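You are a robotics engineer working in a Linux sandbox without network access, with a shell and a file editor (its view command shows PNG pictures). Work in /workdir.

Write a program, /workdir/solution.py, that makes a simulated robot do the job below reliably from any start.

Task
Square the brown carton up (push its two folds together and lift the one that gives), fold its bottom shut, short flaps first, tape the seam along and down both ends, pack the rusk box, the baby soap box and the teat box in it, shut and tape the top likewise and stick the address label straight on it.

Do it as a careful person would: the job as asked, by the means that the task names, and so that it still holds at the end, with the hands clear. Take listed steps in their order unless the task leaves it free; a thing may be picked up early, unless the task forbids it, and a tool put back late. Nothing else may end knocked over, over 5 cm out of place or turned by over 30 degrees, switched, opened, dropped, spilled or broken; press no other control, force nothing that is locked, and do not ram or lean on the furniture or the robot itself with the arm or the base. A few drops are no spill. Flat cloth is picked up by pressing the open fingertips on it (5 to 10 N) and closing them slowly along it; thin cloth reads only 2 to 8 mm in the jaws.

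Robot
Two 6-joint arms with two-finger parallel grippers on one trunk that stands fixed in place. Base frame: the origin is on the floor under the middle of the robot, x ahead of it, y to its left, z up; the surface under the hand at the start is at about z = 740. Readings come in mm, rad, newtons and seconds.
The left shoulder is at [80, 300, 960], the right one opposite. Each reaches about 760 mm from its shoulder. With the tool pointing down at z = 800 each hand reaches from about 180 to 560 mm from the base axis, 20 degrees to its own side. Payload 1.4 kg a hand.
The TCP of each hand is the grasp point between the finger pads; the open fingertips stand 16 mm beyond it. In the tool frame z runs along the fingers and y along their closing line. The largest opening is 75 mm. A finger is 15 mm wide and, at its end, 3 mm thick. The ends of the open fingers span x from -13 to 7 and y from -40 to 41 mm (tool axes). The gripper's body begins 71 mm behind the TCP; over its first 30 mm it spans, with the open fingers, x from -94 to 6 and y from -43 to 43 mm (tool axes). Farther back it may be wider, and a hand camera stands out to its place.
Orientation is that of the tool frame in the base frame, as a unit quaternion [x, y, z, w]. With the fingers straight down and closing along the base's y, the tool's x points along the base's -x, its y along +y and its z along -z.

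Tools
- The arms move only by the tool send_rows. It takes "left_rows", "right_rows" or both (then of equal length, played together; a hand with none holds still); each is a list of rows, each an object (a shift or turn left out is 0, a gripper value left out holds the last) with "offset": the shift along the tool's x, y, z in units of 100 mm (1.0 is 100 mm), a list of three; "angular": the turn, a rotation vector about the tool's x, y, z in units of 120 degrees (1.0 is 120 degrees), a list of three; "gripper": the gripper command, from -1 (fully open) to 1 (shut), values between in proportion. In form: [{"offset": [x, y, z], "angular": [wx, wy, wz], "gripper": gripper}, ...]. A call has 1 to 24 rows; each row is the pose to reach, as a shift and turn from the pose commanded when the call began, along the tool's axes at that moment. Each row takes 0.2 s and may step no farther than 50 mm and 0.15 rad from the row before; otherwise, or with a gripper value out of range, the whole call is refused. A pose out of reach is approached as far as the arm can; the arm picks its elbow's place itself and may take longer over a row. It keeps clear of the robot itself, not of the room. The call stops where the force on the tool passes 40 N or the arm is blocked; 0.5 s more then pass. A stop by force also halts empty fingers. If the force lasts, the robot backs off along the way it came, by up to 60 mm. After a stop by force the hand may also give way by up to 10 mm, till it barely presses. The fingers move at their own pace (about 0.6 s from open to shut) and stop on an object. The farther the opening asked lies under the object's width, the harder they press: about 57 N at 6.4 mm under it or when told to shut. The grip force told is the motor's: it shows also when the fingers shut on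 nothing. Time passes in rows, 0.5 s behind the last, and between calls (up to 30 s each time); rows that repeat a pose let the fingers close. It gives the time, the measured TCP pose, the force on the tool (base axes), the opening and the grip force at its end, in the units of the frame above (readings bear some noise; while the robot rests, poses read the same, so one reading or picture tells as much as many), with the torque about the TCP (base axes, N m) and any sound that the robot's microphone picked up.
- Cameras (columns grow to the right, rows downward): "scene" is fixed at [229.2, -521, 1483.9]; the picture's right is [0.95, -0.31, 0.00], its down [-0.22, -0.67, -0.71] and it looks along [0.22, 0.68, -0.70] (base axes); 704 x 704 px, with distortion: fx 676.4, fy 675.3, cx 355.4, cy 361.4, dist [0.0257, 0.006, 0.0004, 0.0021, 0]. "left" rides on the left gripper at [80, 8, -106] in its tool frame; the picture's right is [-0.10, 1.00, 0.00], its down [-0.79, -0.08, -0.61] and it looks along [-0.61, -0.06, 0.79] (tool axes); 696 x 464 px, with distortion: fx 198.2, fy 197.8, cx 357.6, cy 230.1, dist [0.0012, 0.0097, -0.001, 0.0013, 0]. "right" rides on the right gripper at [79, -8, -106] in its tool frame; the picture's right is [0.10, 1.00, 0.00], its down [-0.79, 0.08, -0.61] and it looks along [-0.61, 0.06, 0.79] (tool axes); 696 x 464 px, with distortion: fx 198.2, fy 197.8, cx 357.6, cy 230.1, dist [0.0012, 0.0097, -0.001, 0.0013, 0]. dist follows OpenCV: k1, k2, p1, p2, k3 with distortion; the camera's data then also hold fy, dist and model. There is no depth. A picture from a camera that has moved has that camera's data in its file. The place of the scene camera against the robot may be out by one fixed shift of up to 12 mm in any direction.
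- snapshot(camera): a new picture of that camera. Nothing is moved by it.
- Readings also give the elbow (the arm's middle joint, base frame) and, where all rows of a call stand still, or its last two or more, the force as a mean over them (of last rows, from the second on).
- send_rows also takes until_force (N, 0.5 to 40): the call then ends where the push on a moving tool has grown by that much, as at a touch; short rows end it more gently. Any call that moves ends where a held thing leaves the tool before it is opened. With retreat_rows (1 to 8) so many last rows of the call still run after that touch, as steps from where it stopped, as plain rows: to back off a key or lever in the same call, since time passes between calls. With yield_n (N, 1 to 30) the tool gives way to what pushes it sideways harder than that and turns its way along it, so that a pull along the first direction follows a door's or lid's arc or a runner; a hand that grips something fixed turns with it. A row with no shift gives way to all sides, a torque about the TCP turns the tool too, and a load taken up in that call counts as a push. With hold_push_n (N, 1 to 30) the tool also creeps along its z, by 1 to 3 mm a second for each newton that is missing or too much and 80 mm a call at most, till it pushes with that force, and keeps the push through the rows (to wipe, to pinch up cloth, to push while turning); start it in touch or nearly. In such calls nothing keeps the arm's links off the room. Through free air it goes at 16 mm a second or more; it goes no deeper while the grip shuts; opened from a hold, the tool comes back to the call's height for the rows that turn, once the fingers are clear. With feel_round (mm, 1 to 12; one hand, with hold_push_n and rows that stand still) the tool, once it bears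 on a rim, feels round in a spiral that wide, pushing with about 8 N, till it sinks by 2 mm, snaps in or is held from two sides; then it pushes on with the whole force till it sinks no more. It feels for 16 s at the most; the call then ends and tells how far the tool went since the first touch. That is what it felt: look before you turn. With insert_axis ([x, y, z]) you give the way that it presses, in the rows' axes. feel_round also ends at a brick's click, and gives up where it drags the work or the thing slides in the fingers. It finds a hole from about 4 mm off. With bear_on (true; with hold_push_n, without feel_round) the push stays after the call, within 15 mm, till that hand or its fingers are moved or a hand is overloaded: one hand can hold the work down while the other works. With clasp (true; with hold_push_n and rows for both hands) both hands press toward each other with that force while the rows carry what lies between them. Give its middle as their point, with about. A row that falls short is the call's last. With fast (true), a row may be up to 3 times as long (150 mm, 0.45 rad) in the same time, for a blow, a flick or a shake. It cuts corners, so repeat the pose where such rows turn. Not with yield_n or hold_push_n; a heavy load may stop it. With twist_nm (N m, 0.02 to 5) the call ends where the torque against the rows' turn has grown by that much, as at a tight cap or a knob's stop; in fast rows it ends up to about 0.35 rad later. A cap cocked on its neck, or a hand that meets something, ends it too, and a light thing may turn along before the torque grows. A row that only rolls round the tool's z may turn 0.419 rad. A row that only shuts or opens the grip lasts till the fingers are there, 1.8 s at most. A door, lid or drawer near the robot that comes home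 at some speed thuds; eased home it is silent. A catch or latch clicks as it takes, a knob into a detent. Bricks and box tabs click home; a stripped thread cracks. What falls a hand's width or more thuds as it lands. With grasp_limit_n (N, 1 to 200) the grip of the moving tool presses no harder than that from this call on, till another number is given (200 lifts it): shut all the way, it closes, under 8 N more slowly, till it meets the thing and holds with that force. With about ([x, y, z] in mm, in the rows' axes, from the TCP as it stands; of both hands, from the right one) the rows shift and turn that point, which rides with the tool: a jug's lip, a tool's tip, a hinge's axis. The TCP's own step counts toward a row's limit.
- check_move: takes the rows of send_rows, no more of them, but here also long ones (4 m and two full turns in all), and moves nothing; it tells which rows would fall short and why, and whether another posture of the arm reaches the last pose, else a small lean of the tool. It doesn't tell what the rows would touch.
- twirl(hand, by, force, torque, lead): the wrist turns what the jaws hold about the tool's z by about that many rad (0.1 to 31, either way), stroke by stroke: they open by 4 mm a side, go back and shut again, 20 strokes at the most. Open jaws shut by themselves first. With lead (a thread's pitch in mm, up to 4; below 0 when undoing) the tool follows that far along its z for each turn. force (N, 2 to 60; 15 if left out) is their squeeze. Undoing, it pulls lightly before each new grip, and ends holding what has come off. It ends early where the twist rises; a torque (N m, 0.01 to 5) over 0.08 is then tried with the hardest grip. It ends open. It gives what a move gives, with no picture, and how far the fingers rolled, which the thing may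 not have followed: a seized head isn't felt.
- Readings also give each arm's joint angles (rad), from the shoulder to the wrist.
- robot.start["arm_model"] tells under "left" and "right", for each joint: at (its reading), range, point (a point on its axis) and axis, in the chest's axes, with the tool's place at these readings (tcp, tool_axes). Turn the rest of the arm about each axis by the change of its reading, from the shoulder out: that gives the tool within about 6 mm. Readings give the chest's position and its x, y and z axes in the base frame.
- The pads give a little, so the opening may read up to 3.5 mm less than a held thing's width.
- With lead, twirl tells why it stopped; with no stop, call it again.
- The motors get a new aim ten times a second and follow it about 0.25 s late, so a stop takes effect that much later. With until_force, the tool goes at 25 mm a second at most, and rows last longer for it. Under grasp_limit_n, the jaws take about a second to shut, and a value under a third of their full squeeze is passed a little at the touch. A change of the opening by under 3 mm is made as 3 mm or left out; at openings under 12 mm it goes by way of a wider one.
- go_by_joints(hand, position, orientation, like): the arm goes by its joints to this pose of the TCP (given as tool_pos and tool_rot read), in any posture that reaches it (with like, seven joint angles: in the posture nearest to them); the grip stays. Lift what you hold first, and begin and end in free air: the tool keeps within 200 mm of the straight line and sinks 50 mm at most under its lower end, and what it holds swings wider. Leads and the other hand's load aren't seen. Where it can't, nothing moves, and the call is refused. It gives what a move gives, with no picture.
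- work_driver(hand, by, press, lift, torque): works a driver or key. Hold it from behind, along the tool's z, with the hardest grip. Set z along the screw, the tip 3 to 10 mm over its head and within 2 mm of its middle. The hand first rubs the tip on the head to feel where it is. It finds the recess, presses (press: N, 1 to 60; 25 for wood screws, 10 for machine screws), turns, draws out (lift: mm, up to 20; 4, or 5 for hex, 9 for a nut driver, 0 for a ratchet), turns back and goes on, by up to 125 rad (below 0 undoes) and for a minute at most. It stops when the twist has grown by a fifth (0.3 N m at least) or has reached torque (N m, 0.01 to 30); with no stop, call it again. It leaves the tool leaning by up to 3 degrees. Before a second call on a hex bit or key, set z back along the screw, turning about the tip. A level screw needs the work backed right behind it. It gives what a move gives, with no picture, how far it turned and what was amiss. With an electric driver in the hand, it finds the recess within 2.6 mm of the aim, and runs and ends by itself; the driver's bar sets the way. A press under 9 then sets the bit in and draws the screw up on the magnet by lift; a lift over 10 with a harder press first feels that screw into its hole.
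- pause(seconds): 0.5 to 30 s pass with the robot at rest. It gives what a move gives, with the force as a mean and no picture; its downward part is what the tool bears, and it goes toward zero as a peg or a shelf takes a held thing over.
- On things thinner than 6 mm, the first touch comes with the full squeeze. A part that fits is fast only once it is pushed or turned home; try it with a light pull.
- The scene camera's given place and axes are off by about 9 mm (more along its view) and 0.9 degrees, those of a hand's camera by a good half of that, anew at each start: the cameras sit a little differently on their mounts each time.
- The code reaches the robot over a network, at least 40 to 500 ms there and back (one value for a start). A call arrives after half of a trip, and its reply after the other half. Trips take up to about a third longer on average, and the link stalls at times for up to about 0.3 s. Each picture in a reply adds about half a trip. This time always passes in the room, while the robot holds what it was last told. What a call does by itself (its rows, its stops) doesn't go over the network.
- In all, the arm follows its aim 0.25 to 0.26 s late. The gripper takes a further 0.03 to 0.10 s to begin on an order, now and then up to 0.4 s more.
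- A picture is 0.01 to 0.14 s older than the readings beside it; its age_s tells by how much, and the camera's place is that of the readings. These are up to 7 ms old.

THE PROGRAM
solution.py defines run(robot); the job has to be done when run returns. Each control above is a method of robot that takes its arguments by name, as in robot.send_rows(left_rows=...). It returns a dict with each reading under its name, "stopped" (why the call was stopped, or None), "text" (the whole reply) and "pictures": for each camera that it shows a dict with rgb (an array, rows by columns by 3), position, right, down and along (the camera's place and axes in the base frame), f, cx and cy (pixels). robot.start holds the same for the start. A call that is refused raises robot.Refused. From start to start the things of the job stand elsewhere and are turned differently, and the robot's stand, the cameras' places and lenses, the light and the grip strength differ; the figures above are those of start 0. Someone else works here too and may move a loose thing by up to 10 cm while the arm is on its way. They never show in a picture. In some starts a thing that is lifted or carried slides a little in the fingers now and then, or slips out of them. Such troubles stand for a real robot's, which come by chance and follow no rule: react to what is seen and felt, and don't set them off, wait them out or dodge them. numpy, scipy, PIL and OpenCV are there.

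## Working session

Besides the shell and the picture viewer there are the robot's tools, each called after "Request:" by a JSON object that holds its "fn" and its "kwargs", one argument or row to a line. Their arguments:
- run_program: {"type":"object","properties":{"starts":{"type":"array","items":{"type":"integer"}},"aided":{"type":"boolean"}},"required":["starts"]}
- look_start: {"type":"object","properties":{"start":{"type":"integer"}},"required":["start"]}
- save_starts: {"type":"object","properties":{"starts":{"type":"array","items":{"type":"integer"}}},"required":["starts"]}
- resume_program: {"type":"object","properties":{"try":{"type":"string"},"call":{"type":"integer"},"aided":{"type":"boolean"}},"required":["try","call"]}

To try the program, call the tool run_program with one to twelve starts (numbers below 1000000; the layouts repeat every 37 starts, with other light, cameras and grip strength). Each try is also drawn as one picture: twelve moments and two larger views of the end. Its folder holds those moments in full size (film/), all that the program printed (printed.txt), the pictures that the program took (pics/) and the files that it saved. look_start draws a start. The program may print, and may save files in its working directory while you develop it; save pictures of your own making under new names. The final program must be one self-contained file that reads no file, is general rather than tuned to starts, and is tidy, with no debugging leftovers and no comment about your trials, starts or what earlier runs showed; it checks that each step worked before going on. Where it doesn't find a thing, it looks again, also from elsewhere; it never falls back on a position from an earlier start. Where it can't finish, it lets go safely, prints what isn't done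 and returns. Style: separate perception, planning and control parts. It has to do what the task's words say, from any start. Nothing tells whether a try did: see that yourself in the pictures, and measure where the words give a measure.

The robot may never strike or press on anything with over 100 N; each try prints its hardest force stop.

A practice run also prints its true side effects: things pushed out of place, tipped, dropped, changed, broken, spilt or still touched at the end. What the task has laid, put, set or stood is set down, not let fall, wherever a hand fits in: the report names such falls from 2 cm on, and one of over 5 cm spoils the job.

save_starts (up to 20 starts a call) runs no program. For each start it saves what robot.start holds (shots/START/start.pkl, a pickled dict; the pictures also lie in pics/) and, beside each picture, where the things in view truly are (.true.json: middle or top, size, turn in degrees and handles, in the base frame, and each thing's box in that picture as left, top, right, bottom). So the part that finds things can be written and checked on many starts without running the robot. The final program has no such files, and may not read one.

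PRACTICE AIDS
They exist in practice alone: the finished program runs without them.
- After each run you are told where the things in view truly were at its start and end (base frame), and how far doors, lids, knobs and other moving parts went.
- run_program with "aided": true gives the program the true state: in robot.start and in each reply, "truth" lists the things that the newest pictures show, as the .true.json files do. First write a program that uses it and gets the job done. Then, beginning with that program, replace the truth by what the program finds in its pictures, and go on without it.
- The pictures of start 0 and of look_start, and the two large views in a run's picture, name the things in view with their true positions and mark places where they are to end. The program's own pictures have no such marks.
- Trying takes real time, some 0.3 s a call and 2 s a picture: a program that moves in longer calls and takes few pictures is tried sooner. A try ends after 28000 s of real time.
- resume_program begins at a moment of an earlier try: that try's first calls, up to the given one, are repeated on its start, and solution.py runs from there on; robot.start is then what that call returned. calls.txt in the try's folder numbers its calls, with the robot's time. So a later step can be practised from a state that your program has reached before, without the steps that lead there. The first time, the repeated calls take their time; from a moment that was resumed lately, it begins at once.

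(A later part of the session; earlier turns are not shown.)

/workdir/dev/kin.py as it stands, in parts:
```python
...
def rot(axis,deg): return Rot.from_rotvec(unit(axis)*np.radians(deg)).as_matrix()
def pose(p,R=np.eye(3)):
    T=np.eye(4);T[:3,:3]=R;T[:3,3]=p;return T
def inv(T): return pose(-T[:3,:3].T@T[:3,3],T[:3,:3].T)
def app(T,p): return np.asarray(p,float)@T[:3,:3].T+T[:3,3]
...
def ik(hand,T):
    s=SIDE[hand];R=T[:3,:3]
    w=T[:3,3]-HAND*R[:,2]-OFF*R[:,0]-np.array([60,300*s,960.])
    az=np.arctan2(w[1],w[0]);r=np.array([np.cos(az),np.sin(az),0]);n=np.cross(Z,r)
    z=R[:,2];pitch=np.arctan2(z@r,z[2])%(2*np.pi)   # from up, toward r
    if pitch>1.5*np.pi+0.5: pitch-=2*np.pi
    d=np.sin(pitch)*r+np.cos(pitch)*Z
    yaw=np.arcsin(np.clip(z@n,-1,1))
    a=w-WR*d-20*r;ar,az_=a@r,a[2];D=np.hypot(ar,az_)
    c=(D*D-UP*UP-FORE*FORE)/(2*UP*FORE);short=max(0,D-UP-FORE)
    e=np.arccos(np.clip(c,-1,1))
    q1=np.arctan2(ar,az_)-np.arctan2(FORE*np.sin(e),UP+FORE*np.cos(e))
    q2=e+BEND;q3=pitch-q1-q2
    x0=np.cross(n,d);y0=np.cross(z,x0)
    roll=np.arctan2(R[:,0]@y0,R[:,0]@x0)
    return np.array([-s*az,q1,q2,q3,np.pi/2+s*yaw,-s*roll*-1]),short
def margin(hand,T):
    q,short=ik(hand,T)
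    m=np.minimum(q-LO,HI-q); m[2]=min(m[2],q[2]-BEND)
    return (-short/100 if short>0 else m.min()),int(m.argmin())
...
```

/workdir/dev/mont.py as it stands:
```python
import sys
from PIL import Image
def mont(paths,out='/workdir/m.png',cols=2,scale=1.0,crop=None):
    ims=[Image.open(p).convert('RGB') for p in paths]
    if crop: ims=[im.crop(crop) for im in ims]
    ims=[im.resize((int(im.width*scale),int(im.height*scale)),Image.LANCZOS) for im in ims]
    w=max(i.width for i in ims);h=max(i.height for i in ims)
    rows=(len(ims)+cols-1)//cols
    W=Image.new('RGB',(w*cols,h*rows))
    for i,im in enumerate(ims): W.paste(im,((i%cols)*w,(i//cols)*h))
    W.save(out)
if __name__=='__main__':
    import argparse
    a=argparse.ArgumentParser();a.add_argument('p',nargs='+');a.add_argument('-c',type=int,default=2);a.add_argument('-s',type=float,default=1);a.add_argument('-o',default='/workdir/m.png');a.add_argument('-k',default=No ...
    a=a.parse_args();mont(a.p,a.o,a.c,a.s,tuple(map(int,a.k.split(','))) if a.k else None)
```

```bash
cd /workdir; sed -i 's/,-s\*roll\*-1\])/,-s*roll])/' dev/kin.py; cat > dev/bot.py <<'E'
import numpy as np, pickle, cv2, os, json
from kin import *
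np.set_printoptions(precision=1,suppress=True,linewidth=200)
HANDS=('left','right')
def down(yaw=0): return rot(Z,yaw)@np.diag([-1.,1,-1])
def interp(A,B,f):
    w=Rot.from_matrix(A[:3,:3].T@B[:3,:3]).as_rotvec()
    return pose(A[:3,3]+f*(B[:3,3]-A[:3,3]),A[:3,:3]@Rot.from_rotvec(w*f).as_matrix())
def gap(A,B): return np.linalg.norm(A[:3,3]-B[:3,3]),np.linalg.norm(Rot.from_matrix(A[:3,:3].T@B[:3,:3]).as_rotvec())
class Bot:
    def __init__(s,robot):
        s.r=robot;s.cmd={};s.read={};s.truth={};s.n=0;s.log=[];s.F={};s.W={};s.q={};s.Tq={};s.G={}
        s.take(robot.start)
        for h in HANDS:
            if h not in s.read: s.take(robot.pause(seconds=0.5))
            s.cmd[h]=s.read[h].copy()
    def take(s,r):
        s.last=r
        for h in HANDS:
            if h+'_tool_pos' in r:
                s.read[h]=pose(r[h+'_tool_pos'],Rot.from_quat(r[h+'_tool_rot']).as_matrix())
                s.F[h]=np.array(r.get(h+'_mean force',r[h+'_contact_force']));s.W[h]=r[h+'_width'];s.q[h]=np.delete(r[h+'_joint angles'],2);s.Tq[h]=np.array(r[h+'_wrist_torque']);s.G[h]=r[h+'_grip_force']
        if 't' in r: s.t=r['t']
        for t in r.get('truth') or []: s.truth[t['name'].replace('brown carton ','')]=t
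        return r
    def rows(s,h,Ts,grip=None):
        out=[];I=inv(s.cmd[h])
        for T in Ts:
            D=I@T
            d=dict(offset=(D[:3,3]/100).tolist(),angular=(Rot.from_matrix(D[:3,:3]).as_rotvec()/np.radians(120)).tolist())
            if grip is not None: d['gripper']=float(np.clip(1-2*grip/75,-1,1))
            out.append(d)
        return out
    def play(s,paths,grip={},**k):
        n=max(len(p) for p in paths.values())
        paths={h:list(p)+[p[-1]]*(n-len(p)) for h,p in paths.items()}
        for h,p in paths.items():
            m=[margin(h,T) for T in p];i=int(np.argmin([a[0] for a in m]))
            if m[i][0]<0: print('!! out of reach',h,i,m[i],p[i][:3,3])
        for i in range(0,n,24):
            r=s.take(s.r.send_rows(**{h+'_rows':s.rows(h,p[i:i+24],grip.get(h)) for h,p in paths.items()},**k))
            if r['stopped']:
                print('STOP',r['stopped'])
                for h in paths: s.cmd[h]=s.read[h].copy()
                return r
            for h,p in paths.items(): s.cmd[h]=p[i:i+24][-1].copy()
        return r
    def track(s,goals,step=30,turn=0.12,grip={},**k):
        """goals: hand -> list of waypoints (equal length)"""
        goals={h:(g if isinstance(g,list) else [g]) for h,g in goals.items()}
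        paths={h:[] for h in goals};prev={h:s.cmd[h] for h in goals}
        for j in range(max(len(g) for g in goals.values())):
            nx={h:g[min(j,len(g)-1)] for h,g in goals.items()}
            n=max(1,int(np.ceil(max(max(gap(prev[h],nx[h])[0]/step,gap(prev[h],nx[h])[1]/turn) for h in goals))))
            for h in goals: paths[h]+=[interp(prev[h],nx[h],(i+1)/n) for i in range(n)]
            prev=nx
        return s.play(paths,grip,**k)
    def go(s,h,T,grip=None,**k): return s.track({h:T},grip={} if grip is None else {h:grip},**k)
    def shift(s,h,d,**k):
        T=s.cmd[h].copy();T[:3,3]+=d;return s.go(h,T,**k)
    def joints(s,h,T):
        r=s.take(s.r.go_by_joints(hand=h,position=T[:3,3].tolist(),orientation=Rot.from_matrix(T[:3,:3]).as_quat().tolist()));s.cmd[h]=T.copy();return r
    def grip(s,h,w,**k): return s.play({h:[s.cmd[h]]},{h:w},**k)
    def pause(s,t=0.5): return s.take(s.r.pause(seconds=t))
    def snap(s,c,name=None):
        r=s.take(s.r.snapshot(camera=c));p=r['pictures'][c]
        if name:
            p=dict(p,read=dict(s.read),W=dict(s.W),truth=r.get('truth'))
            pickle.dump(p,open(name+'.pkl','wb'));cv2.imwrite(name+'.png',p['rgb'][:,:,::-1])
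        return p
    def show(s,tag='',hands=HANDS):
        print(f'[{s.t:.1f}] {tag}',*[f"| {h[0].upper()} {s.read[h][:3,3]} err {s.read[h][:3,3]-s.cmd[h][:3,3]} {np.degrees(gap(s.read[h],s.cmd[h])[1]):.1f}d F {s.F[h]} w {s.W[h]}" for h in hands])
    def state(s,tag='',name=None,cam='scene'):
        s.truth={k:v for k,v in s.truth.items() if 'flap' not in k and 'wall' not in k}
        s.snap(cam,name);T=s.truth
        ab=lambda k:''.join(w[0] for w in k.split()[:2])
        print(f'[{s.t:.1f}] {tag}',*[f"{ab(k)}={T[k]['now']:.0f}" for k in sorted(T) if 'now' in T[k] and ('flap' in k or 'wall' in k)],*[f"{k}:{T[k]['centre']} y{T[k]['yaw']} t{T[k]['tilt']}" for k in ('brown carton','blue tape gun') if k in T])
E
cat > dev/vis.py <<'E'
import numpy as np, cv2, pickle
from kin import *
def load(p): return pickle.load(open(p,'rb'))
def campose(p):
    R=np.column_stack([p['right'],p['down'],p['along']]);u,_,vt=np.linalg.svd(R);return pose(p['position'],u@vt)
def Kof(p): return np.array([[p['f'],0,p['cx']],[0,p.get('fy',p['f']),p['cy']],[0,0,1.]])
def project(p,P,C=None):
    C=campose(p) if C is None else C
    c=app(inv(C),P);z=np.maximum(c[...,2],1e-3);x=c[...,0]/z;y=c[...,1]/z;k1,k2,p1,p2,k3=p['dist'];r=x*x+y*y
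    g=1+k1*r+k2*r*r+k3*r**3
    return np.stack([p['f']*(x*g+2*p1*x*y+p2*(r+2*x*x))+p['cx'],p['fy']*(y*g+p1*(r+2*y*y)+2*p2*x*y)+p['cy']],-1)
def rays(p,uv,C=None):
    C=campose(p) if C is None else C
    n=cv2.undistortPointsIter(np.asarray(uv,float).reshape(-1,1,2),Kof(p),np.array(p['dist']),None,None,(3,50,1e-9)).reshape(-1,2)
    d=np.c_[n,np.ones(len(n))]@C[:3,:3].T;return d/np.linalg.norm(d,axis=1)[:,None]
def onplane(p,uv,z,C=None):
    C=campose(p) if C is None else C
    d=rays(p,uv,C);return C[:3,3]+d*((z-C[2,3])/d[:,2])[:,None]
def ortho(p,T,xr,yr,res=0.5,C=None,grid=None):
    xs=np.arange(xr[0],xr[1],res);ys=np.arange(yr[1],yr[0],-res);gx,gy=np.meshgrid(xs,ys)
    uv=project(p,app(T,np.stack([gx,gy,0*gx],-1)),C).astype(np.float32)
    im=cv2.remap(p['rgb'],uv[...,0],uv[...,1],cv2.INTER_CUBIC)
    if grid:
        for x in np.arange(np.ceil(xr[0]/grid)*grid,xr[1],grid):
            u=int((x-xr[0])/res);cv2.putText(im,f'{x:.0f}',(u+2,12),0,0.4,(255,255,0))
            for y in np.arange(np.ceil(yr[0]/grid)*grid,yr[1],grid):
                v=int((yr[1]-y)/res);cv2.drawMarker(im,(u,v),(0,255,0),0,5);cv2.putText(im,f'{y:.0f}',(2,v-2),0,0.4,(255,255,0))
    return im
def save(name,im): cv2.imwrite(name,np.ascontiguousarray(im[:,:,::-1]))
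E
cat > solution.py <<'E'
import sys; sys.path.insert(0,'/workdir/dev')
from bot import *
def run(robot):
    b=Bot(robot)
    b.snap('left','l_open'); b.snap('right','r_open')
    b.grip('right',0); b.snap('right','r_shut'); b.grip('right',37); b.snap('right','r_half'); b.grip('right',0)
    for i,(p,R) in enumerate([((570,-500,860),down(0)),((560,-440,830),down(-20)),((560,-560,830),down(-90)),((500,-600,860),rot(X,-35)@down(-90)),((560,-400,830),down(90)),((520,-530,800),rot(Y,-30)@down(-40))]):
        T=pose(p,R); print(margin('right',T),ik('right',T)[0]*57.3)
        if margin('right',T)[0]<0: continue
        U=T.copy();U[2,3]=900;V=b.cmd['right'].copy();V[2,3]=900
        b.go('right',[V,U,T]); b.show(i,['right']); print(b.q['right']*57.3); b.snap('right',f'g{i}')
    b.shift('right',[0,0,100])
    b.go('right',pose((400,0,900),down(0)))
    b.go('left',pose((400,130,900),down(-90)))
    b.snap('left','h0'); b.grip('left',0); b.snap('left','h1')
    b.go('right',pose((400,-20,900),down(90))); b.snap('left','h2'); b.snap('right','h3')
    b.show()
E
```

```text
(no output)
```

Request:
{"fn": "run_program", "kwargs": {
  "starts": [6],
  "aided": true
}}

```text
start 6: the program ran to its end; ended at 38 s after 25 calls; force stops 0; side effects: none; picture: runs/005_start6/film.png
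truly, at the start (base frame, mm): brown carton middle [386.0, -45.0, 742.0], turned -90.0 degrees; rusk box middle [286.0, 178.0, 760.0], turned -86.0 degrees; brown carton inside top [341.0, -45.0, 818.0], turned -90.0 degrees; baby soap box middle [391.0, 177.0, 756.0], turned -88.0 degrees; teat box middle [388.0, 361.0, 760.0], turned -171.0 degrees; address label middle [520.0, 190.0, 815.0], turned -90.0 degrees; brown carton left bottom flap middle [301.0, -10.0, 748.0], turned to 0.0 degrees (shut 90.0, open 0.0); brown carton front bottom flap middle [297.0, -45.0, 742.0], turned to 0.0 degrees (shut 90.0, open 0.0); brown carton left wall middle [386.0, -10.0, 748.0], turned to 2.0 degrees (shut 90.0, open 0.0); brown carton back bottom flap middle [297.0, -195.0, 751.0], turned to 0.0 degrees (shut 90.0, open 0.0); brown carton back wall middle [386.0, -195.0, 751.0], turned to 178.0 degrees (shut 90.0, open 0.0); brown carton left top flap middle [471.0, -10.0, 748.0], turned to 0.0 degrees (shut 90.0, open 0.0); brown carton right bottom flap middle [301.0, -230.0, 744.0], turned to -0.0 degrees (shut 90.0, open 0.0); brown carton front top flap middle [475.0, -45.0, 742.0], turned to 0.0 degrees (shut 90.0, open 0.0); brown carton right wall middle [386.0, -230.0, 744.0], turned to 2.0 degrees (shut 90.0, open 0.0); label feeder middle [546.0, 190.0, 777.0], turned -90.0 degrees
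truly, at the end (base frame, mm): brown carton middle [386.0, -45.0, 742.0], turned -90.0 degrees; rusk box middle [286.0, 178.0, 760.0], turned -86.0 degrees; baby soap box middle [391.0, 177.0, 756.0], turned -88.0 degrees; teat box middle [388.0, 361.0, 760.0], turned -171.0 degrees; address label middle [520.0, 190.0, 815.0], turned -90.0 degrees; blue tape gun middle [414.0, -451.0, 769.0], turned -6.0 degrees; label feeder middle [546.0, 190.0, 777.0], turned -90.0 degrees; brown carton left wall middle [386.0, -10.0, 748.0], turned to 2.0 degrees (shut 90.0, open 0.0); brown carton left top flap middle [471.0, -10.0, 748.0], turned to 0.0 degrees (shut 90.0, open 0.0); brown carton left bottom flap middle [301.0, -10.0, 748.0], turned to 0.0 degrees (shut 90.0, open 0.0); brown carton front top flap middle [475.0, -45.0, 742.0], turned to 0.0 degrees (shut 90.0, open 0.0); brown carton front bottom flap middle [297.0, -45.0, 742.0], turned to 0.0 degrees (shut 90.0, open 0.0); brown carton right top flap middle [471.0, -230.0, 744.0], turned to -0.0 degrees (shut 90.0, open 0.0); brown carton right wall middle [386.0, -230.0, 744.0], turned to 2.0 degrees (shut 90.0, open 0.0); brown carton back top flap middle [475.0, -195.0, 751.0], turned to 0.0 degrees (shut 90.0, open 0.0); brown carton back wall middle [386.0, -195.0, 751.0], turned to 178.0 degrees (shut 90.0, open 0.0)
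truly, parts that move: brown carton left bottom flap turns from 90 (shut) to 0 (open) degrees: 0 at the start, 0 to 0 on the way, 0 at the end; brown carton front bottom flap turns from 90 (shut) to 0 (open) degrees: 0 at the start, 0 to 0 on the way, 0 at the end; brown carton left wall turns from 90 (shut) to 0 (open) degrees: 2 at the start, 2 to 2 on the way, 2 at the end; brown carton back bottom flap turns from 90 (shut) to 0 (open) degrees: 0 at the start, 0 to 0 on the way, 0 at the end; brown carton back wall turns from 90 (shut) to 0 (open) degrees: 178 at the start, 178 to 178 on the way, 178 at the end; brown carton left top flap turns from 90 (shut) to 0 (open) degrees: 0 at the start, 0 to 0 on the way, 0 at the end; brown carton right bottom flap turns from 90 (shut) to 0 (open) degrees: -0 at the start, -0 to -0 on the way, -0 at the end; brown carton front top flap turns from 90 (shut) to 0 (open) degrees: 0 at the start, 0 to 0 on the way, 0 at the end
(np.float64(-0.6983776310055196), 3) [-19.9  76.2  13.8  90.1  90.  -19.9]
(np.float64(-0.3800008713511596), 2) [-16.   78.5  13.8  87.7  90.    4. ]
(np.float64(-0.5962598152247557), 2) [-31.3  79.   13.8  87.3  90.   58.7]
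(np.float64(0.6544156697826089), 3) [-28.7  51.9  59.   50.5 120.2  56.3]
[13.4] 3 | R [ 500.3 -600.3  860.8] err [ 0.3 -0.3  0.8] 0.5d F [ 2.6 -1.1  2.1] w 0.0
[-28.7  52.2  58.1  51.3 120.1  56. ]
(np.float64(0.2716685862733259), 3) [ -6.4  61.3  46.3  72.4  90.  -96.4]
!! out of reach right 28 (np.float64(-0.1053427885327447), 3) [ 560. -400.  900.]
[21.7] 4 | R [ 567.  -405.4  898.7] err [ 7.  -5.4 68.7] 4.2d F [10.6 -0.7 -1.4] w 0.0
[ -6.8  61.4  30.5  84.8  90.2 -94.2]
(np.float64(1.0897372784198447), 3) [-32.5  49.1  79.3  25.6  74.4  11.2]
!! out of reach right 2 (np.float64(-0.1053427885327447), 3) [ 560. -400.  900.]
[25.0] 5 | R [ 590.1 -433.4  842. ] err [70.1 96.6 42. ] 129.3d F [ 1.6  0.1 -1.1] w 0.0
[ -9.5  75.5  15.6  84.7  90.1 -97.2]
[36.9]  | L [400.7 131.7 899.1] err [ 0.7  1.7 -0.9] 0.4d F [ 3.4 -2.9  1.1] w 0.0 | R [ 452.9 -498.5  938.8] err [  52.9 -478.5   38.8] 11.6d F [ 5.6 -2.5  1.3] w 0.0
```

```bash
cd /workdir/runs/005_start6; python3 /workdir/dev/mont.py g3.png g4.png g5.png r_shut.png -s 1.4
```

```text
(no output)
```

View /workdir/m.png

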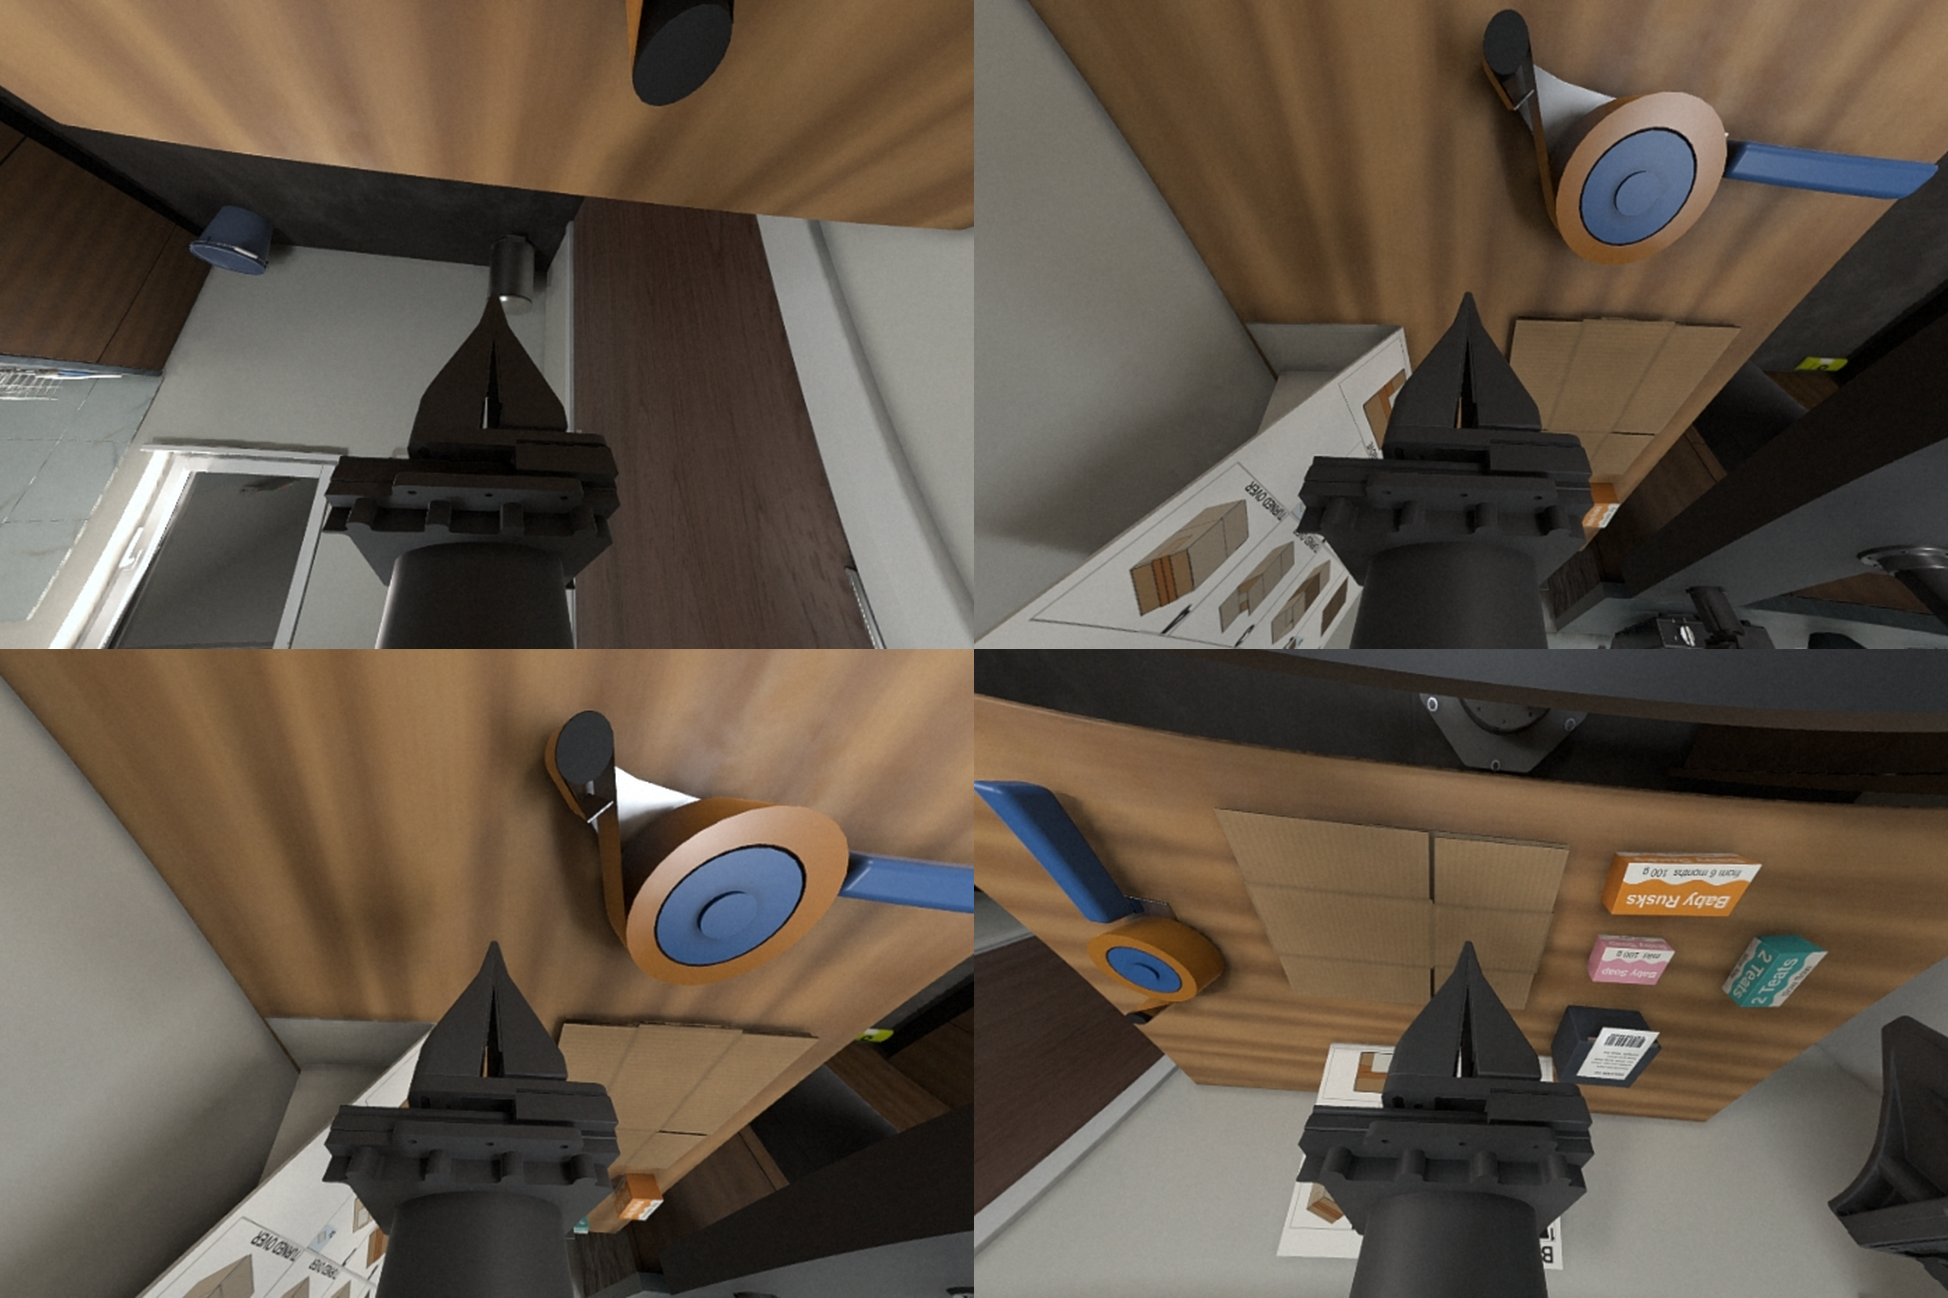

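```bash
cd /workdir/runs/005_start6; python3 - <<'E'
import sys;sys.path.insert(0,'/workdir/dev')
from vis import *
T=pose([414,-451,795],rot(Z,-6))
a=ortho(load('g4.pkl'),T,(-190,190),(-90,90),0.3,grid=20)
p=load('g5.pkl')
b=cv2.resize(p['rgb'][30:200,360:520],None,fx=5,fy=5,interpolation=cv2.INTER_CUBIC)
p=load('g4.pkl')
c=cv2.resize(p['rgb'][0:170,340:430],None,fx=5,fy=5,interpolation=cv2.INTER_CUBIC)
bc=np.hstack([b,c]);bc=(255*(bc/255.)**0.6).astype(np.uint8)
W=np.zeros((a.shape[0]+bc.shape[0],max(a.shape[1],bc.shape[1]),3),np.uint8);W[:a.shape[0],:a.shape[1]]=a;W[a.shape[0]:,:bc.shape[1]]=bc
save('/workdir/m.png',W)
E
```

```text
(no output)
```

View /workdir/m.png

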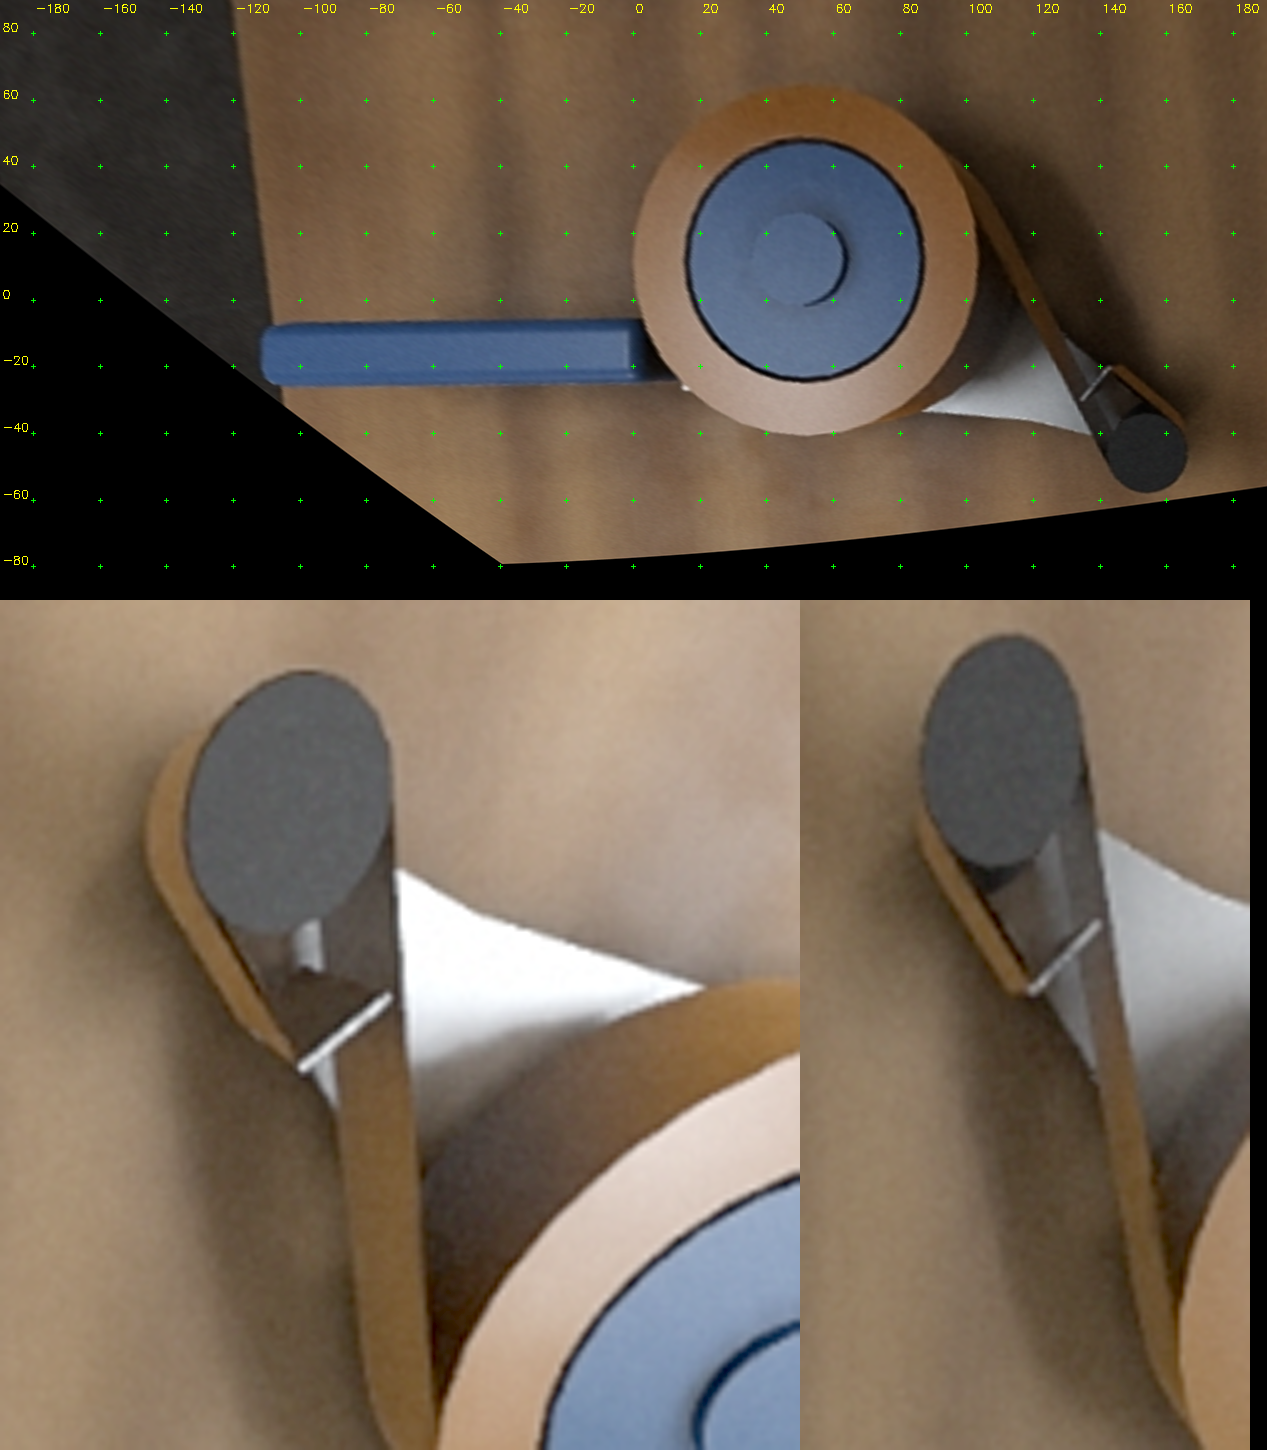

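```bash
cd /workdir; python3 - <<'E'
import re
s=open('dev/bot.py').read()
s=s.replace("if m[i][0]<0: print('!! out of reach',h,i,m[i],p[i][:3,3])","if m[i][0]<0: raise RuntimeError(f'out of reach {h} {i} {m[i]} {p[i][:3,3]} {np.degrees(ik(h,p[i])[0])}')")
open('dev/bot.py','w').write(s)
E
cat > solution.py <<'E'
import sys; sys.path.insert(0,'/workdir/dev')
from bot import *
def tip(p,R): return pose(np.array(p,float)-16*R[:,2],R)
def run(robot):
    b=Bot(robot)
    RL=rot(X,-25)@down(0); RR=rot(X,25)@down(0)
    x=386;yl=65;yr=-305
    b.track({'left':tip((x,yl+15,830),RL),'right':tip((x,yr-15,830),RR)},grip={'left':0,'right':0})
    b.track({'left':tip((x,yl+15,760),RL),'right':tip((x,yr-15,760),RR)}); b.show()
    for h in HANDS:
        r=b.shift(h,[0,0,-35],step=3,until_force=4); b.show('touch',[h]); print(r['text'])
        b.grip(h,0); b.show('after',[h])
    b.snap('left','l0');b.snap('right','r0');b.state('','s0')
E
cd runs/005_start6; python3 - <<'E'
import sys;sys.path.insert(0,'/workdir/dev')
from vis import *
p=load('r_shut.pkl');T=p['read']['right']@pose([6,0,0],np.column_stack([Y,Z,X]))
a=ortho(p,T,(-70,70),(-110,30),0.25,grid=10)
p=load('r_open.pkl')
b=ortho(p,T,(-70,70),(-110,30),0.25,grid=10)
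save('/workdir/m.png',(255*(np.hstack([a,b])/255.)**0.6).astype(np.uint8))
E
```

```text
(no output)
```

View /workdir/m.png

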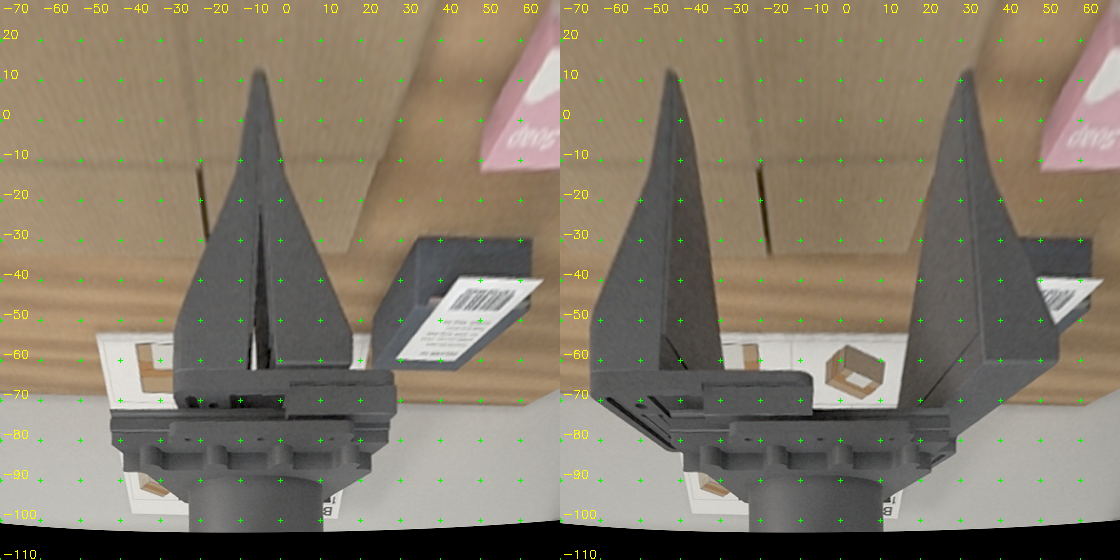

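Request:
{"fn": "run_program", "kwargs": {
  "starts": [6],
  "aided": true
}}

```text
start 6: the program ran to its end; ended at 13 s after 9 calls; force stops 0; side effects: none; picture: runs/006_start6/film.png
truly, at the start (base frame, mm): brown carton middle [386.0, -45.0, 742.0], turned -90.0 degrees; rusk box middle [286.0, 178.0, 760.0], turned -86.0 degrees; brown carton inside top [341.0, -45.0, 818.0], turned -90.0 degrees; baby soap box middle [391.0, 177.0, 756.0], turned -88.0 degrees; teat box middle [388.0, 361.0, 760.0], turned -171.0 degrees; address label middle [520.0, 190.0, 815.0], turned -90.0 degrees; brown carton left bottom flap middle [301.0, -10.0, 748.0], turned to 0.0 degrees (shut 90.0, open 0.0); brown carton front bottom flap middle [297.0, -45.0, 742.0], turned to 0.0 degrees (shut 90.0, open 0.0); brown carton left wall middle [386.0, -10.0, 748.0], turned to 2.0 degrees (shut 90.0, open 0.0); brown carton back bottom flap middle [297.0, -195.0, 751.0], turned to 0.0 degrees (shut 90.0, open 0.0); brown carton back wall middle [386.0, -195.0, 751.0], turned to 178.0 degrees (shut 90.0, open 0.0); brown carton left top flap middle [471.0, -10.0, 748.0], turned to 0.0 degrees (shut 90.0, open 0.0); brown carton right bottom flap middle [301.0, -230.0, 744.0], turned to -0.0 degrees (shut 90.0, open 0.0); brown carton front top flap middle [475.0, -45.0, 742.0], turned to 0.0 degrees (shut 90.0, open 0.0); brown carton right wall middle [386.0, -230.0, 744.0], turned to 2.0 degrees (shut 90.0, open 0.0); label feeder middle [546.0, 190.0, 777.0], turned -90.0 degrees
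truly, at the end (base frame, mm): brown carton middle [386.0, -45.0, 742.0], turned -90.0 degrees; rusk box middle [286.0, 178.0, 760.0], turned -86.0 degrees; brown carton inside top [341.0, -45.0, 818.0], turned -90.0 degrees; baby soap box middle [391.0, 177.0, 756.0], turned -88.0 degrees; teat box middle [388.0, 361.0, 760.0], turned -171.0 degrees; address label middle [520.0, 190.0, 815.0], turned -90.0 degrees; brown carton right wall middle [386.0, -230.0, 744.0], turned to 2.0 degrees (shut 90.0, open 0.0); brown carton left wall middle [386.0, -10.0, 748.0], turned to 2.0 degrees (shut 90.0, open 0.0); brown carton right bottom flap middle [301.0, -230.0, 744.0], turned to -0.0 degrees (shut 90.0, open 0.0); brown carton left top flap middle [471.0, -10.0, 748.0], turned to 0.0 degrees (shut 90.0, open 0.0); brown carton back wall middle [386.0, -195.0, 751.0], turned to 178.0 degrees (shut 90.0, open 0.0); brown carton left bottom flap middle [301.0, -10.0, 748.0], turned to 0.0 degrees (shut 90.0, open 0.0); blue tape gun middle [414.0, -451.0, 769.0], turned -6.0 degrees; brown carton back top flap middle [475.0, -195.0, 751.0], turned to 0.0 degrees (shut 90.0, open 0.0); brown carton back bottom flap middle [297.0, -195.0, 751.0], turned to 0.0 degrees (shut 90.0, open 0.0); brown carton front bottom flap middle [297.0, -45.0, 742.0], turned to 0.0 degrees (shut 90.0, open 0.0)
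truly, parts that move: brown carton left bottom flap turns from 90 (shut) to 0 (open) degrees: 0 at the start, 0 to 0 on the way, 0 at the end; brown carton front bottom flap turns from 90 (shut) to 0 (open) degrees: 0 at the start, 0 to 0 on the way, 0 at the end; brown carton left wall turns from 90 (shut) to 0 (open) degrees: 2 at the start, 2 to 2 on the way, 2 at the end; brown carton back bottom flap turns from 90 (shut) to 0 (open) degrees: 0 at the start, 0 to 0 on the way, 0 at the end; brown carton back wall turns from 90 (shut) to 0 (open) degrees: 178 at the start, 178 to 178 on the way, 178 at the end; brown carton left top flap turns from 90 (shut) to 0 (open) degrees: 0 at the start, 0 to 0 on the way, 0 at the end; brown carton right bottom flap turns from 90 (shut) to 0 (open) degrees: -0 at the start, -0 to -0 on the way, -0 at the end; brown carton front top flap turns from 90 (shut) to 0 (open) degrees: 0 at the start, 0 to 0 on the way, 0 at the end
  87.3 766.6] err [0. 0. 0.] 0.0d F [-2.1  0.9 -2.2] w 0.0
t: 6.5
left_tool_pos: [386.0, 87.3, 766.6]
left_tool_rot: [0.001, 0.977, -0.211, -0.001]
left_contact_force: [-2.1, 0.9, -2.2]
left_wrist_torque: [0.01, -0.05, -0.01]
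left_width: 0.0
left_grip_force: 37.2
left_joint angles: [0.372, 0.728, 0.0, 1.799, 0.452, 1.175, 0.4]
left_elbow: [242.0, 229.0, 1157.0]
right_tool_pos: [386.1, -327.5, 776.5]
right_tool_rot: [-0.001, 0.977, 0.213, -0.001]
right_contact_force: [0.0, -0.1, 0.3]
right_wrist_torque: [0.0, 0.02, 0.0]
right_width: 0.0
right_grip_force: 37.4
right_joint angles: [-0.255, 0.721, 0.0, 1.765, 0.773, 1.157, -0.281]
right_elbow: [247.9, -349.1, 1158.0]
left joints allow a turn about the tool's z of: [2.618, -1.571]
chest position: [-0.0, -0.0, 960.0]
chest axes: [[1.0, 0.0, 0.0], [0.0, 1.0, 0.0], [0.0, 0.0, 1.0]]
stopped in row 4 (left hand): the force on the tool changed by as much as was asked; the commanded pose now lies on the row's line, as far along as the tool got
[7.6] after | L [387.8  86.5 767.6] err [ 1.8 -0.8  1. ] 0.4d F [-2.8  1.1  0.4] w 0.0
STOP stopped in row 7 (right hand): the force on the tool changed by as much as was asked; the commanded pose now lies on the row's line, as far along as the tool got
[9.9] touch | R [ 384.9 -327.7  761.5] err [0. 0. 0.] 0.0d F [ 1.1 -0.4 -1.9] w 0.0
t: 9.9
left_tool_pos: [387.8, 86.6, 767.7]
left_tool_rot: [0.002, 0.977, -0.214, 0.0]
left_contact_force: [0.2, 0.4, -0.3]
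left_wrist_torque: [0.03, -0.02, 0.03]
left_width: 0.0
left_grip_force: 37.3
left_joint angles: [0.37, 0.73, 0.0, 1.796, 0.454, 1.171, 0.4]
left_elbow: [243.1, 229.2, 1157.0]
right_tool_pos: [384.9, -327.7, 761.5]
right_tool_rot: [0.0, 0.977, 0.213, -0.003]
right_contact_force: [1.1, -0.4, -1.9]
right_wrist_torque: [-0.02, 0.0, 0.01]
right_width: 0.0
right_grip_force: 37.8
right_joint angles: [-0.257, 0.756, 0.0, 1.773, 0.733, 1.157, -0.283]
right_elbow: [255.0, -351.1, 1152.0]
right joints allow a turn about the tool's z of: [2.443, -1.745]
chest position: [-0.0, -0.0, 960.0]
chest axes: [[1.0, 0.0, 0.0], [0.0, 1.0, 0.0], [0.0, 0.0, 1.0]]
stopped in row 7 (right hand): the force on the tool changed by as much as was asked; the commanded pose now lies on the row's line, as far along as the tool got
[11.0] after | R [ 384.9 -327.7  761.5] err [0. 0. 0.] 0.0d F [ 0.8 -0.8 -1.9] w 0.0
[11.0]  bb=0 bt=0 bw=178 fb=0 lb=0 lt=0 lw=2 rb=-0 rw=2 brown carton:[386.0, -45.0, 742.0] y-90.0 t0 blue tape gun:[414.0, -451.0, 769.0] y-6.0 t0
```

```bash
cd /workdir; cat > solution.py <<'E'
import sys; sys.path.insert(0,'/workdir/dev')
from bot import *
def tip(p,R): return pose(np.array(p,float)-16*R[:,2],R)
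def run(robot):
    b=Bot(robot)
    RL=rot(X,-25)@down(0); RR=rot(X,25)@down(0)
    x=386;yl=65;yr=-305
    b.track({'left':tip((x,yl+15,830),RL),'right':tip((x,yr-15,830),RR)},grip={'left':0,'right':0})
    b.track({'left':tip((x,yl+15,760),RL),'right':tip((x,yr-15,760),RR)}); b.show()
    b.snap('left','l0');b.snap('right','r0')
    for z in range(756,726,-3):
        b.track({'left':tip((x,yl+15,z),RL),'right':tip((x,yr-15,z),RR)}); b.show(z)
    b.snap('left','l1');b.snap('right','r1')
    for z in range(732,750,3):
        b.track({'left':tip((x,yl+15,z),RL),'right':tip((x,yr-15,z),RR)}); b.show(z)
E
```

```text
(no output)
```

Request:
{"fn": "run_program", "kwargs": {
  "starts": [6],
  "aided": true
}}

```text
start 6: the program ran to its end; ended at 25 s after 22 calls; force stops 0; side effects: none; picture: runs/007_start6/film.png
truly, at the start (base frame, mm): brown carton middle [386.0, -45.0, 742.0], turned -90.0 degrees; rusk box middle [286.0, 178.0, 760.0], turned -86.0 degrees; brown carton inside top [341.0, -45.0, 818.0], turned -90.0 degrees; baby soap box middle [391.0, 177.0, 756.0], turned -88.0 degrees; teat box middle [388.0, 361.0, 760.0], turned -171.0 degrees; address label middle [520.0, 190.0, 815.0], turned -90.0 degrees; brown carton left bottom flap middle [301.0, -10.0, 748.0], turned to 0.0 degrees (shut 90.0, open 0.0); brown carton front bottom flap middle [297.0, -45.0, 742.0], turned to 0.0 degrees (shut 90.0, open 0.0); brown carton left wall middle [386.0, -10.0, 748.0], turned to 2.0 degrees (shut 90.0, open 0.0); brown carton back bottom flap middle [297.0, -195.0, 751.0], turned to 0.0 degrees (shut 90.0, open 0.0); brown carton back wall middle [386.0, -195.0, 751.0], turned to 178.0 degrees (shut 90.0, open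 0.0); brown carton left top flap middle [471.0, -10.0, 748.0], turned to 0.0 degrees (shut 90.0, open 0.0); brown carton right bottom flap middle [301.0, -230.0, 744.0], turned to -0.0 degrees (shut 90.0, open 0.0); brown carton front top flap middle [475.0, -45.0, 742.0], turned to 0.0 degrees (shut 90.0, open 0.0); brown carton right wall middle [386.0, -230.0, 744.0], turned to 2.0 degrees (shut 90.0, open 0.0); label feeder middle [546.0, 190.0, 777.0], turned -90.0 degrees
truly, at the end (base frame, mm): brown carton middle [386.0, -45.0, 742.0], turned -90.0 degrees; rusk box middle [286.0, 178.0, 760.0], turned -86.0 degrees; brown carton inside top [341.0, -45.0, 818.0], turned -90.0 degrees; baby soap box middle [391.0, 177.0, 756.0], turned -88.0 degrees; teat box middle [388.0, 361.0, 760.0], turned -171.0 degrees; address label middle [520.0, 190.0, 815.0], turned -90.0 degrees; brown carton right wall middle [386.0, -230.0, 744.0], turned to 2.0 degrees (shut 90.0, open 0.0); brown carton left wall middle [386.0, -10.0, 748.0], turned to 2.0 degrees (shut 90.0, open 0.0); brown carton right bottom flap middle [301.0, -230.0, 744.0], turned to -0.0 degrees (shut 90.0, open 0.0); brown carton left top flap middle [471.0, -10.0, 748.0], turned to 0.0 degrees (shut 90.0, open 0.0); brown carton left bottom flap middle [301.0, -10.0, 748.0], turned to 0.0 degrees (shut 90.0, open 0.0); brown carton back wall middle [386.0, -195.0, 751.0], turned to 178.0 degrees (shut 90.0, open 0.0); blue tape gun middle [414.0, -451.0, 769.0], turned -6.0 degrees; brown carton back top flap middle [475.0, -195.0, 751.0], turned to 0.0 degrees (shut 90.0, open 0.0); brown carton back bottom flap middle [297.0, -195.0, 751.0], turned to 0.0 degrees (shut 90.0, open 0.0); brown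 carton front bottom flap middle [297.0, -45.0, 742.0], turned to 0.0 degrees (shut 90.0, open 0.0)
truly, parts that move: brown carton left bottom flap turns from 90 (shut) to 0 (open) degrees: 0 at the start, 0 to 0 on the way, 0 at the end; brown carton front bottom flap turns from 90 (shut) to 0 (open) degrees: 0 at the start, 0 to 0 on the way, 0 at the end; brown carton left wall turns from 90 (shut) to 0 (open) degrees: 2 at the start, 2 to 2 on the way, 2 at the end; brown carton back bottom flap turns from 90 (shut) to 0 (open) degrees: 0 at the start, 0 to 0 on the way, 0 at the end; brown carton back wall turns from 90 (shut) to 0 (open) degrees: 178 at the start, 178 to 178 on the way, 178 at the end; brown carton left top flap turns from 90 (shut) to 0 (open) degrees: 0 at the start, 0 to 0 on the way, 0 at the end; brown carton right bottom flap turns from 90 (shut) to 0 (open) degrees: -0 at the start, -0 to -0 on the way, -0 at the end; brown carton front top flap turns from 90 (shut) to 0 (open) degrees: 0 at the start, 0 to 0 on the way, 0 at the end
.0 | R [ 385.4 -327.6  771.6] err [-0.6 -0.8  1.1] 0.6d F [-0.6 -0.2  2.1] w 0.0
[8.1] 753 | L [386.5  86.8 767.5] err [ 0.5  0.  -0. ] 0.5d F [-0.6  1.   3.2] w 0.0 | R [ 385.5 -327.8  769.4] err [-0.5 -1.   1.9] 0.6d F [0.5 0.4 2.3] w 0.0
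[9.2] 750 | L [386.6  87.4 765.1] err [0.6 0.6 0.6] 0.5d F [0.3 0.6 2.2] w 0.0 | R [ 385.9 -328.2  765.7] err [-0.1 -1.4  1.2] 0.5d F [0.  0.2 2.1] w 0.0
[10.3] 747 | L [386.9  87.5 761.7] err [0.9 0.7 0.2] 0.4d F [-5.3  1.4  2.4] w 0.0 | R [ 385.4 -327.4  763. ] err [-0.6 -0.6  1.5] 0.6d F [-4.   1.4  3.3] w 0.0
[11.4] 744 | L [387.5  87.4 759.6] err [1.5 0.6 1.1] 0.5d F [-0.6  0.4  2.8] w 0.0 | R [ 385.3 -327.9  759.5] err [-0.7 -1.1  1. ] 0.5d F [-0.5  0.4  2.9] w 0.0
[12.6] 741 | L [386.7  87.  757.9] err [0.7 0.2 2.4] 0.4d F [-4.5  1.   5.7] w 0.0 | R [ 385.5 -328.5  756.3] err [-0.5 -1.7  0.8] 0.5d F [-1.1  0.9  2.9] w 0.0
[13.7] 738 | L [386.4  87.1 757.3] err [0.4 0.3 4.8] 0.5d F [-4.7  2.8 11.9] w 0.0 | R [ 385.4 -328.3  754.4] err [-0.6 -1.5  1.9] 0.5d F [-4.3  0.8  6.2] w 0.0
[14.7] 735 | L [386.2  87.2 756.8] err [0.2 0.4 7.3] 0.7d F [-6.3  1.9 16.8] w 0.0 | R [ 386.1 -327.5  753.9] err [ 0.1 -0.7  4.4] 0.4d F [-4.1  0.8 10.2] w 0.0
[15.8] 732 | L [385.6  87.1 756.1] err [-0.4  0.3  9.6] 1.0d F [-2.3  3.4 21.6] w 0.0 | R [ 386.1 -327.4  753.3] err [ 0.1 -0.6  6.8] 0.6d F [-1.8 -1.7 13.4] w 0.0
[16.9] 729 | L [385.7  87.1 755.5] err [-0.3  0.3 12. ] 1.4d F [-3.7  4.6 27.5] w 0.0 | R [ 385.8 -327.3  752.5] err [-0.2 -0.5  9. ] 0.8d F [-0.6 -3.8 17. ] w 0.0
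[19.4] 732 | L [385.9  87.1 756.3] err [-0.1  0.3  9.8] 1.4d F [ 1.5  2.9 21.1] w 0.0 | R [ 386.  -327.4  753.4] err [ 0.  -0.6  6.9] 0.8d F [ 4.4 -4.8 12.8] w 0.0
[20.5] 735 | L [385.9  87.  756.7] err [-0.1  0.2  7.2] 1.5d F [ 3.2  2.3 16.8] w 0.0 | R [ 385.7 -327.7  754.3] err [-0.3 -0.9  4.8] 0.8d F [ 4.9 -2.8  6.6] w 0.0
[21.6] 738 | L [386.2  86.8 757.6] err [0.2 0.  5.1] 1.5d F [3.5 1.7 9.8] w 0.0 | R [ 385.5 -327.2  754.8] err [-0.5 -0.4  2.3] 0.7d F [ 5.5 -4.2  2.1] w 0.0
[22.7] 741 | L [386.5  86.9 758.3] err [0.5 0.1 2.8] 1.5d F [3.3 1.1 4.6] w 0.0 | R [ 385.1 -327.6  755.7] err [-0.9 -0.8  0.2] 0.6d F [ 3.5 -1.5 -2.3] w 0.0
[23.8] 744 | L [386.6  86.4 758.6] err [ 0.6 -0.4  0.1] 0.9d F [ 3.7  1.1 -0.6] w 0.0 | R [ 385.9 -327.3  757.9] err [-0.1 -0.5 -0.6] 0.5d F [ 0.7  0.1 -2.9] w 0.0
[24.9] 747 | L [386.   85.5 760.9] err [ 0.  -1.3 -0.6] 0.8d F [ 3.3  0.4 -2.6] w 0.0 | R [ 385.8 -327.3  760.5] err [-0.2 -0.5 -1. ] 0.5d F [ 0.9 -0.3 -3.1] w 0.0
```

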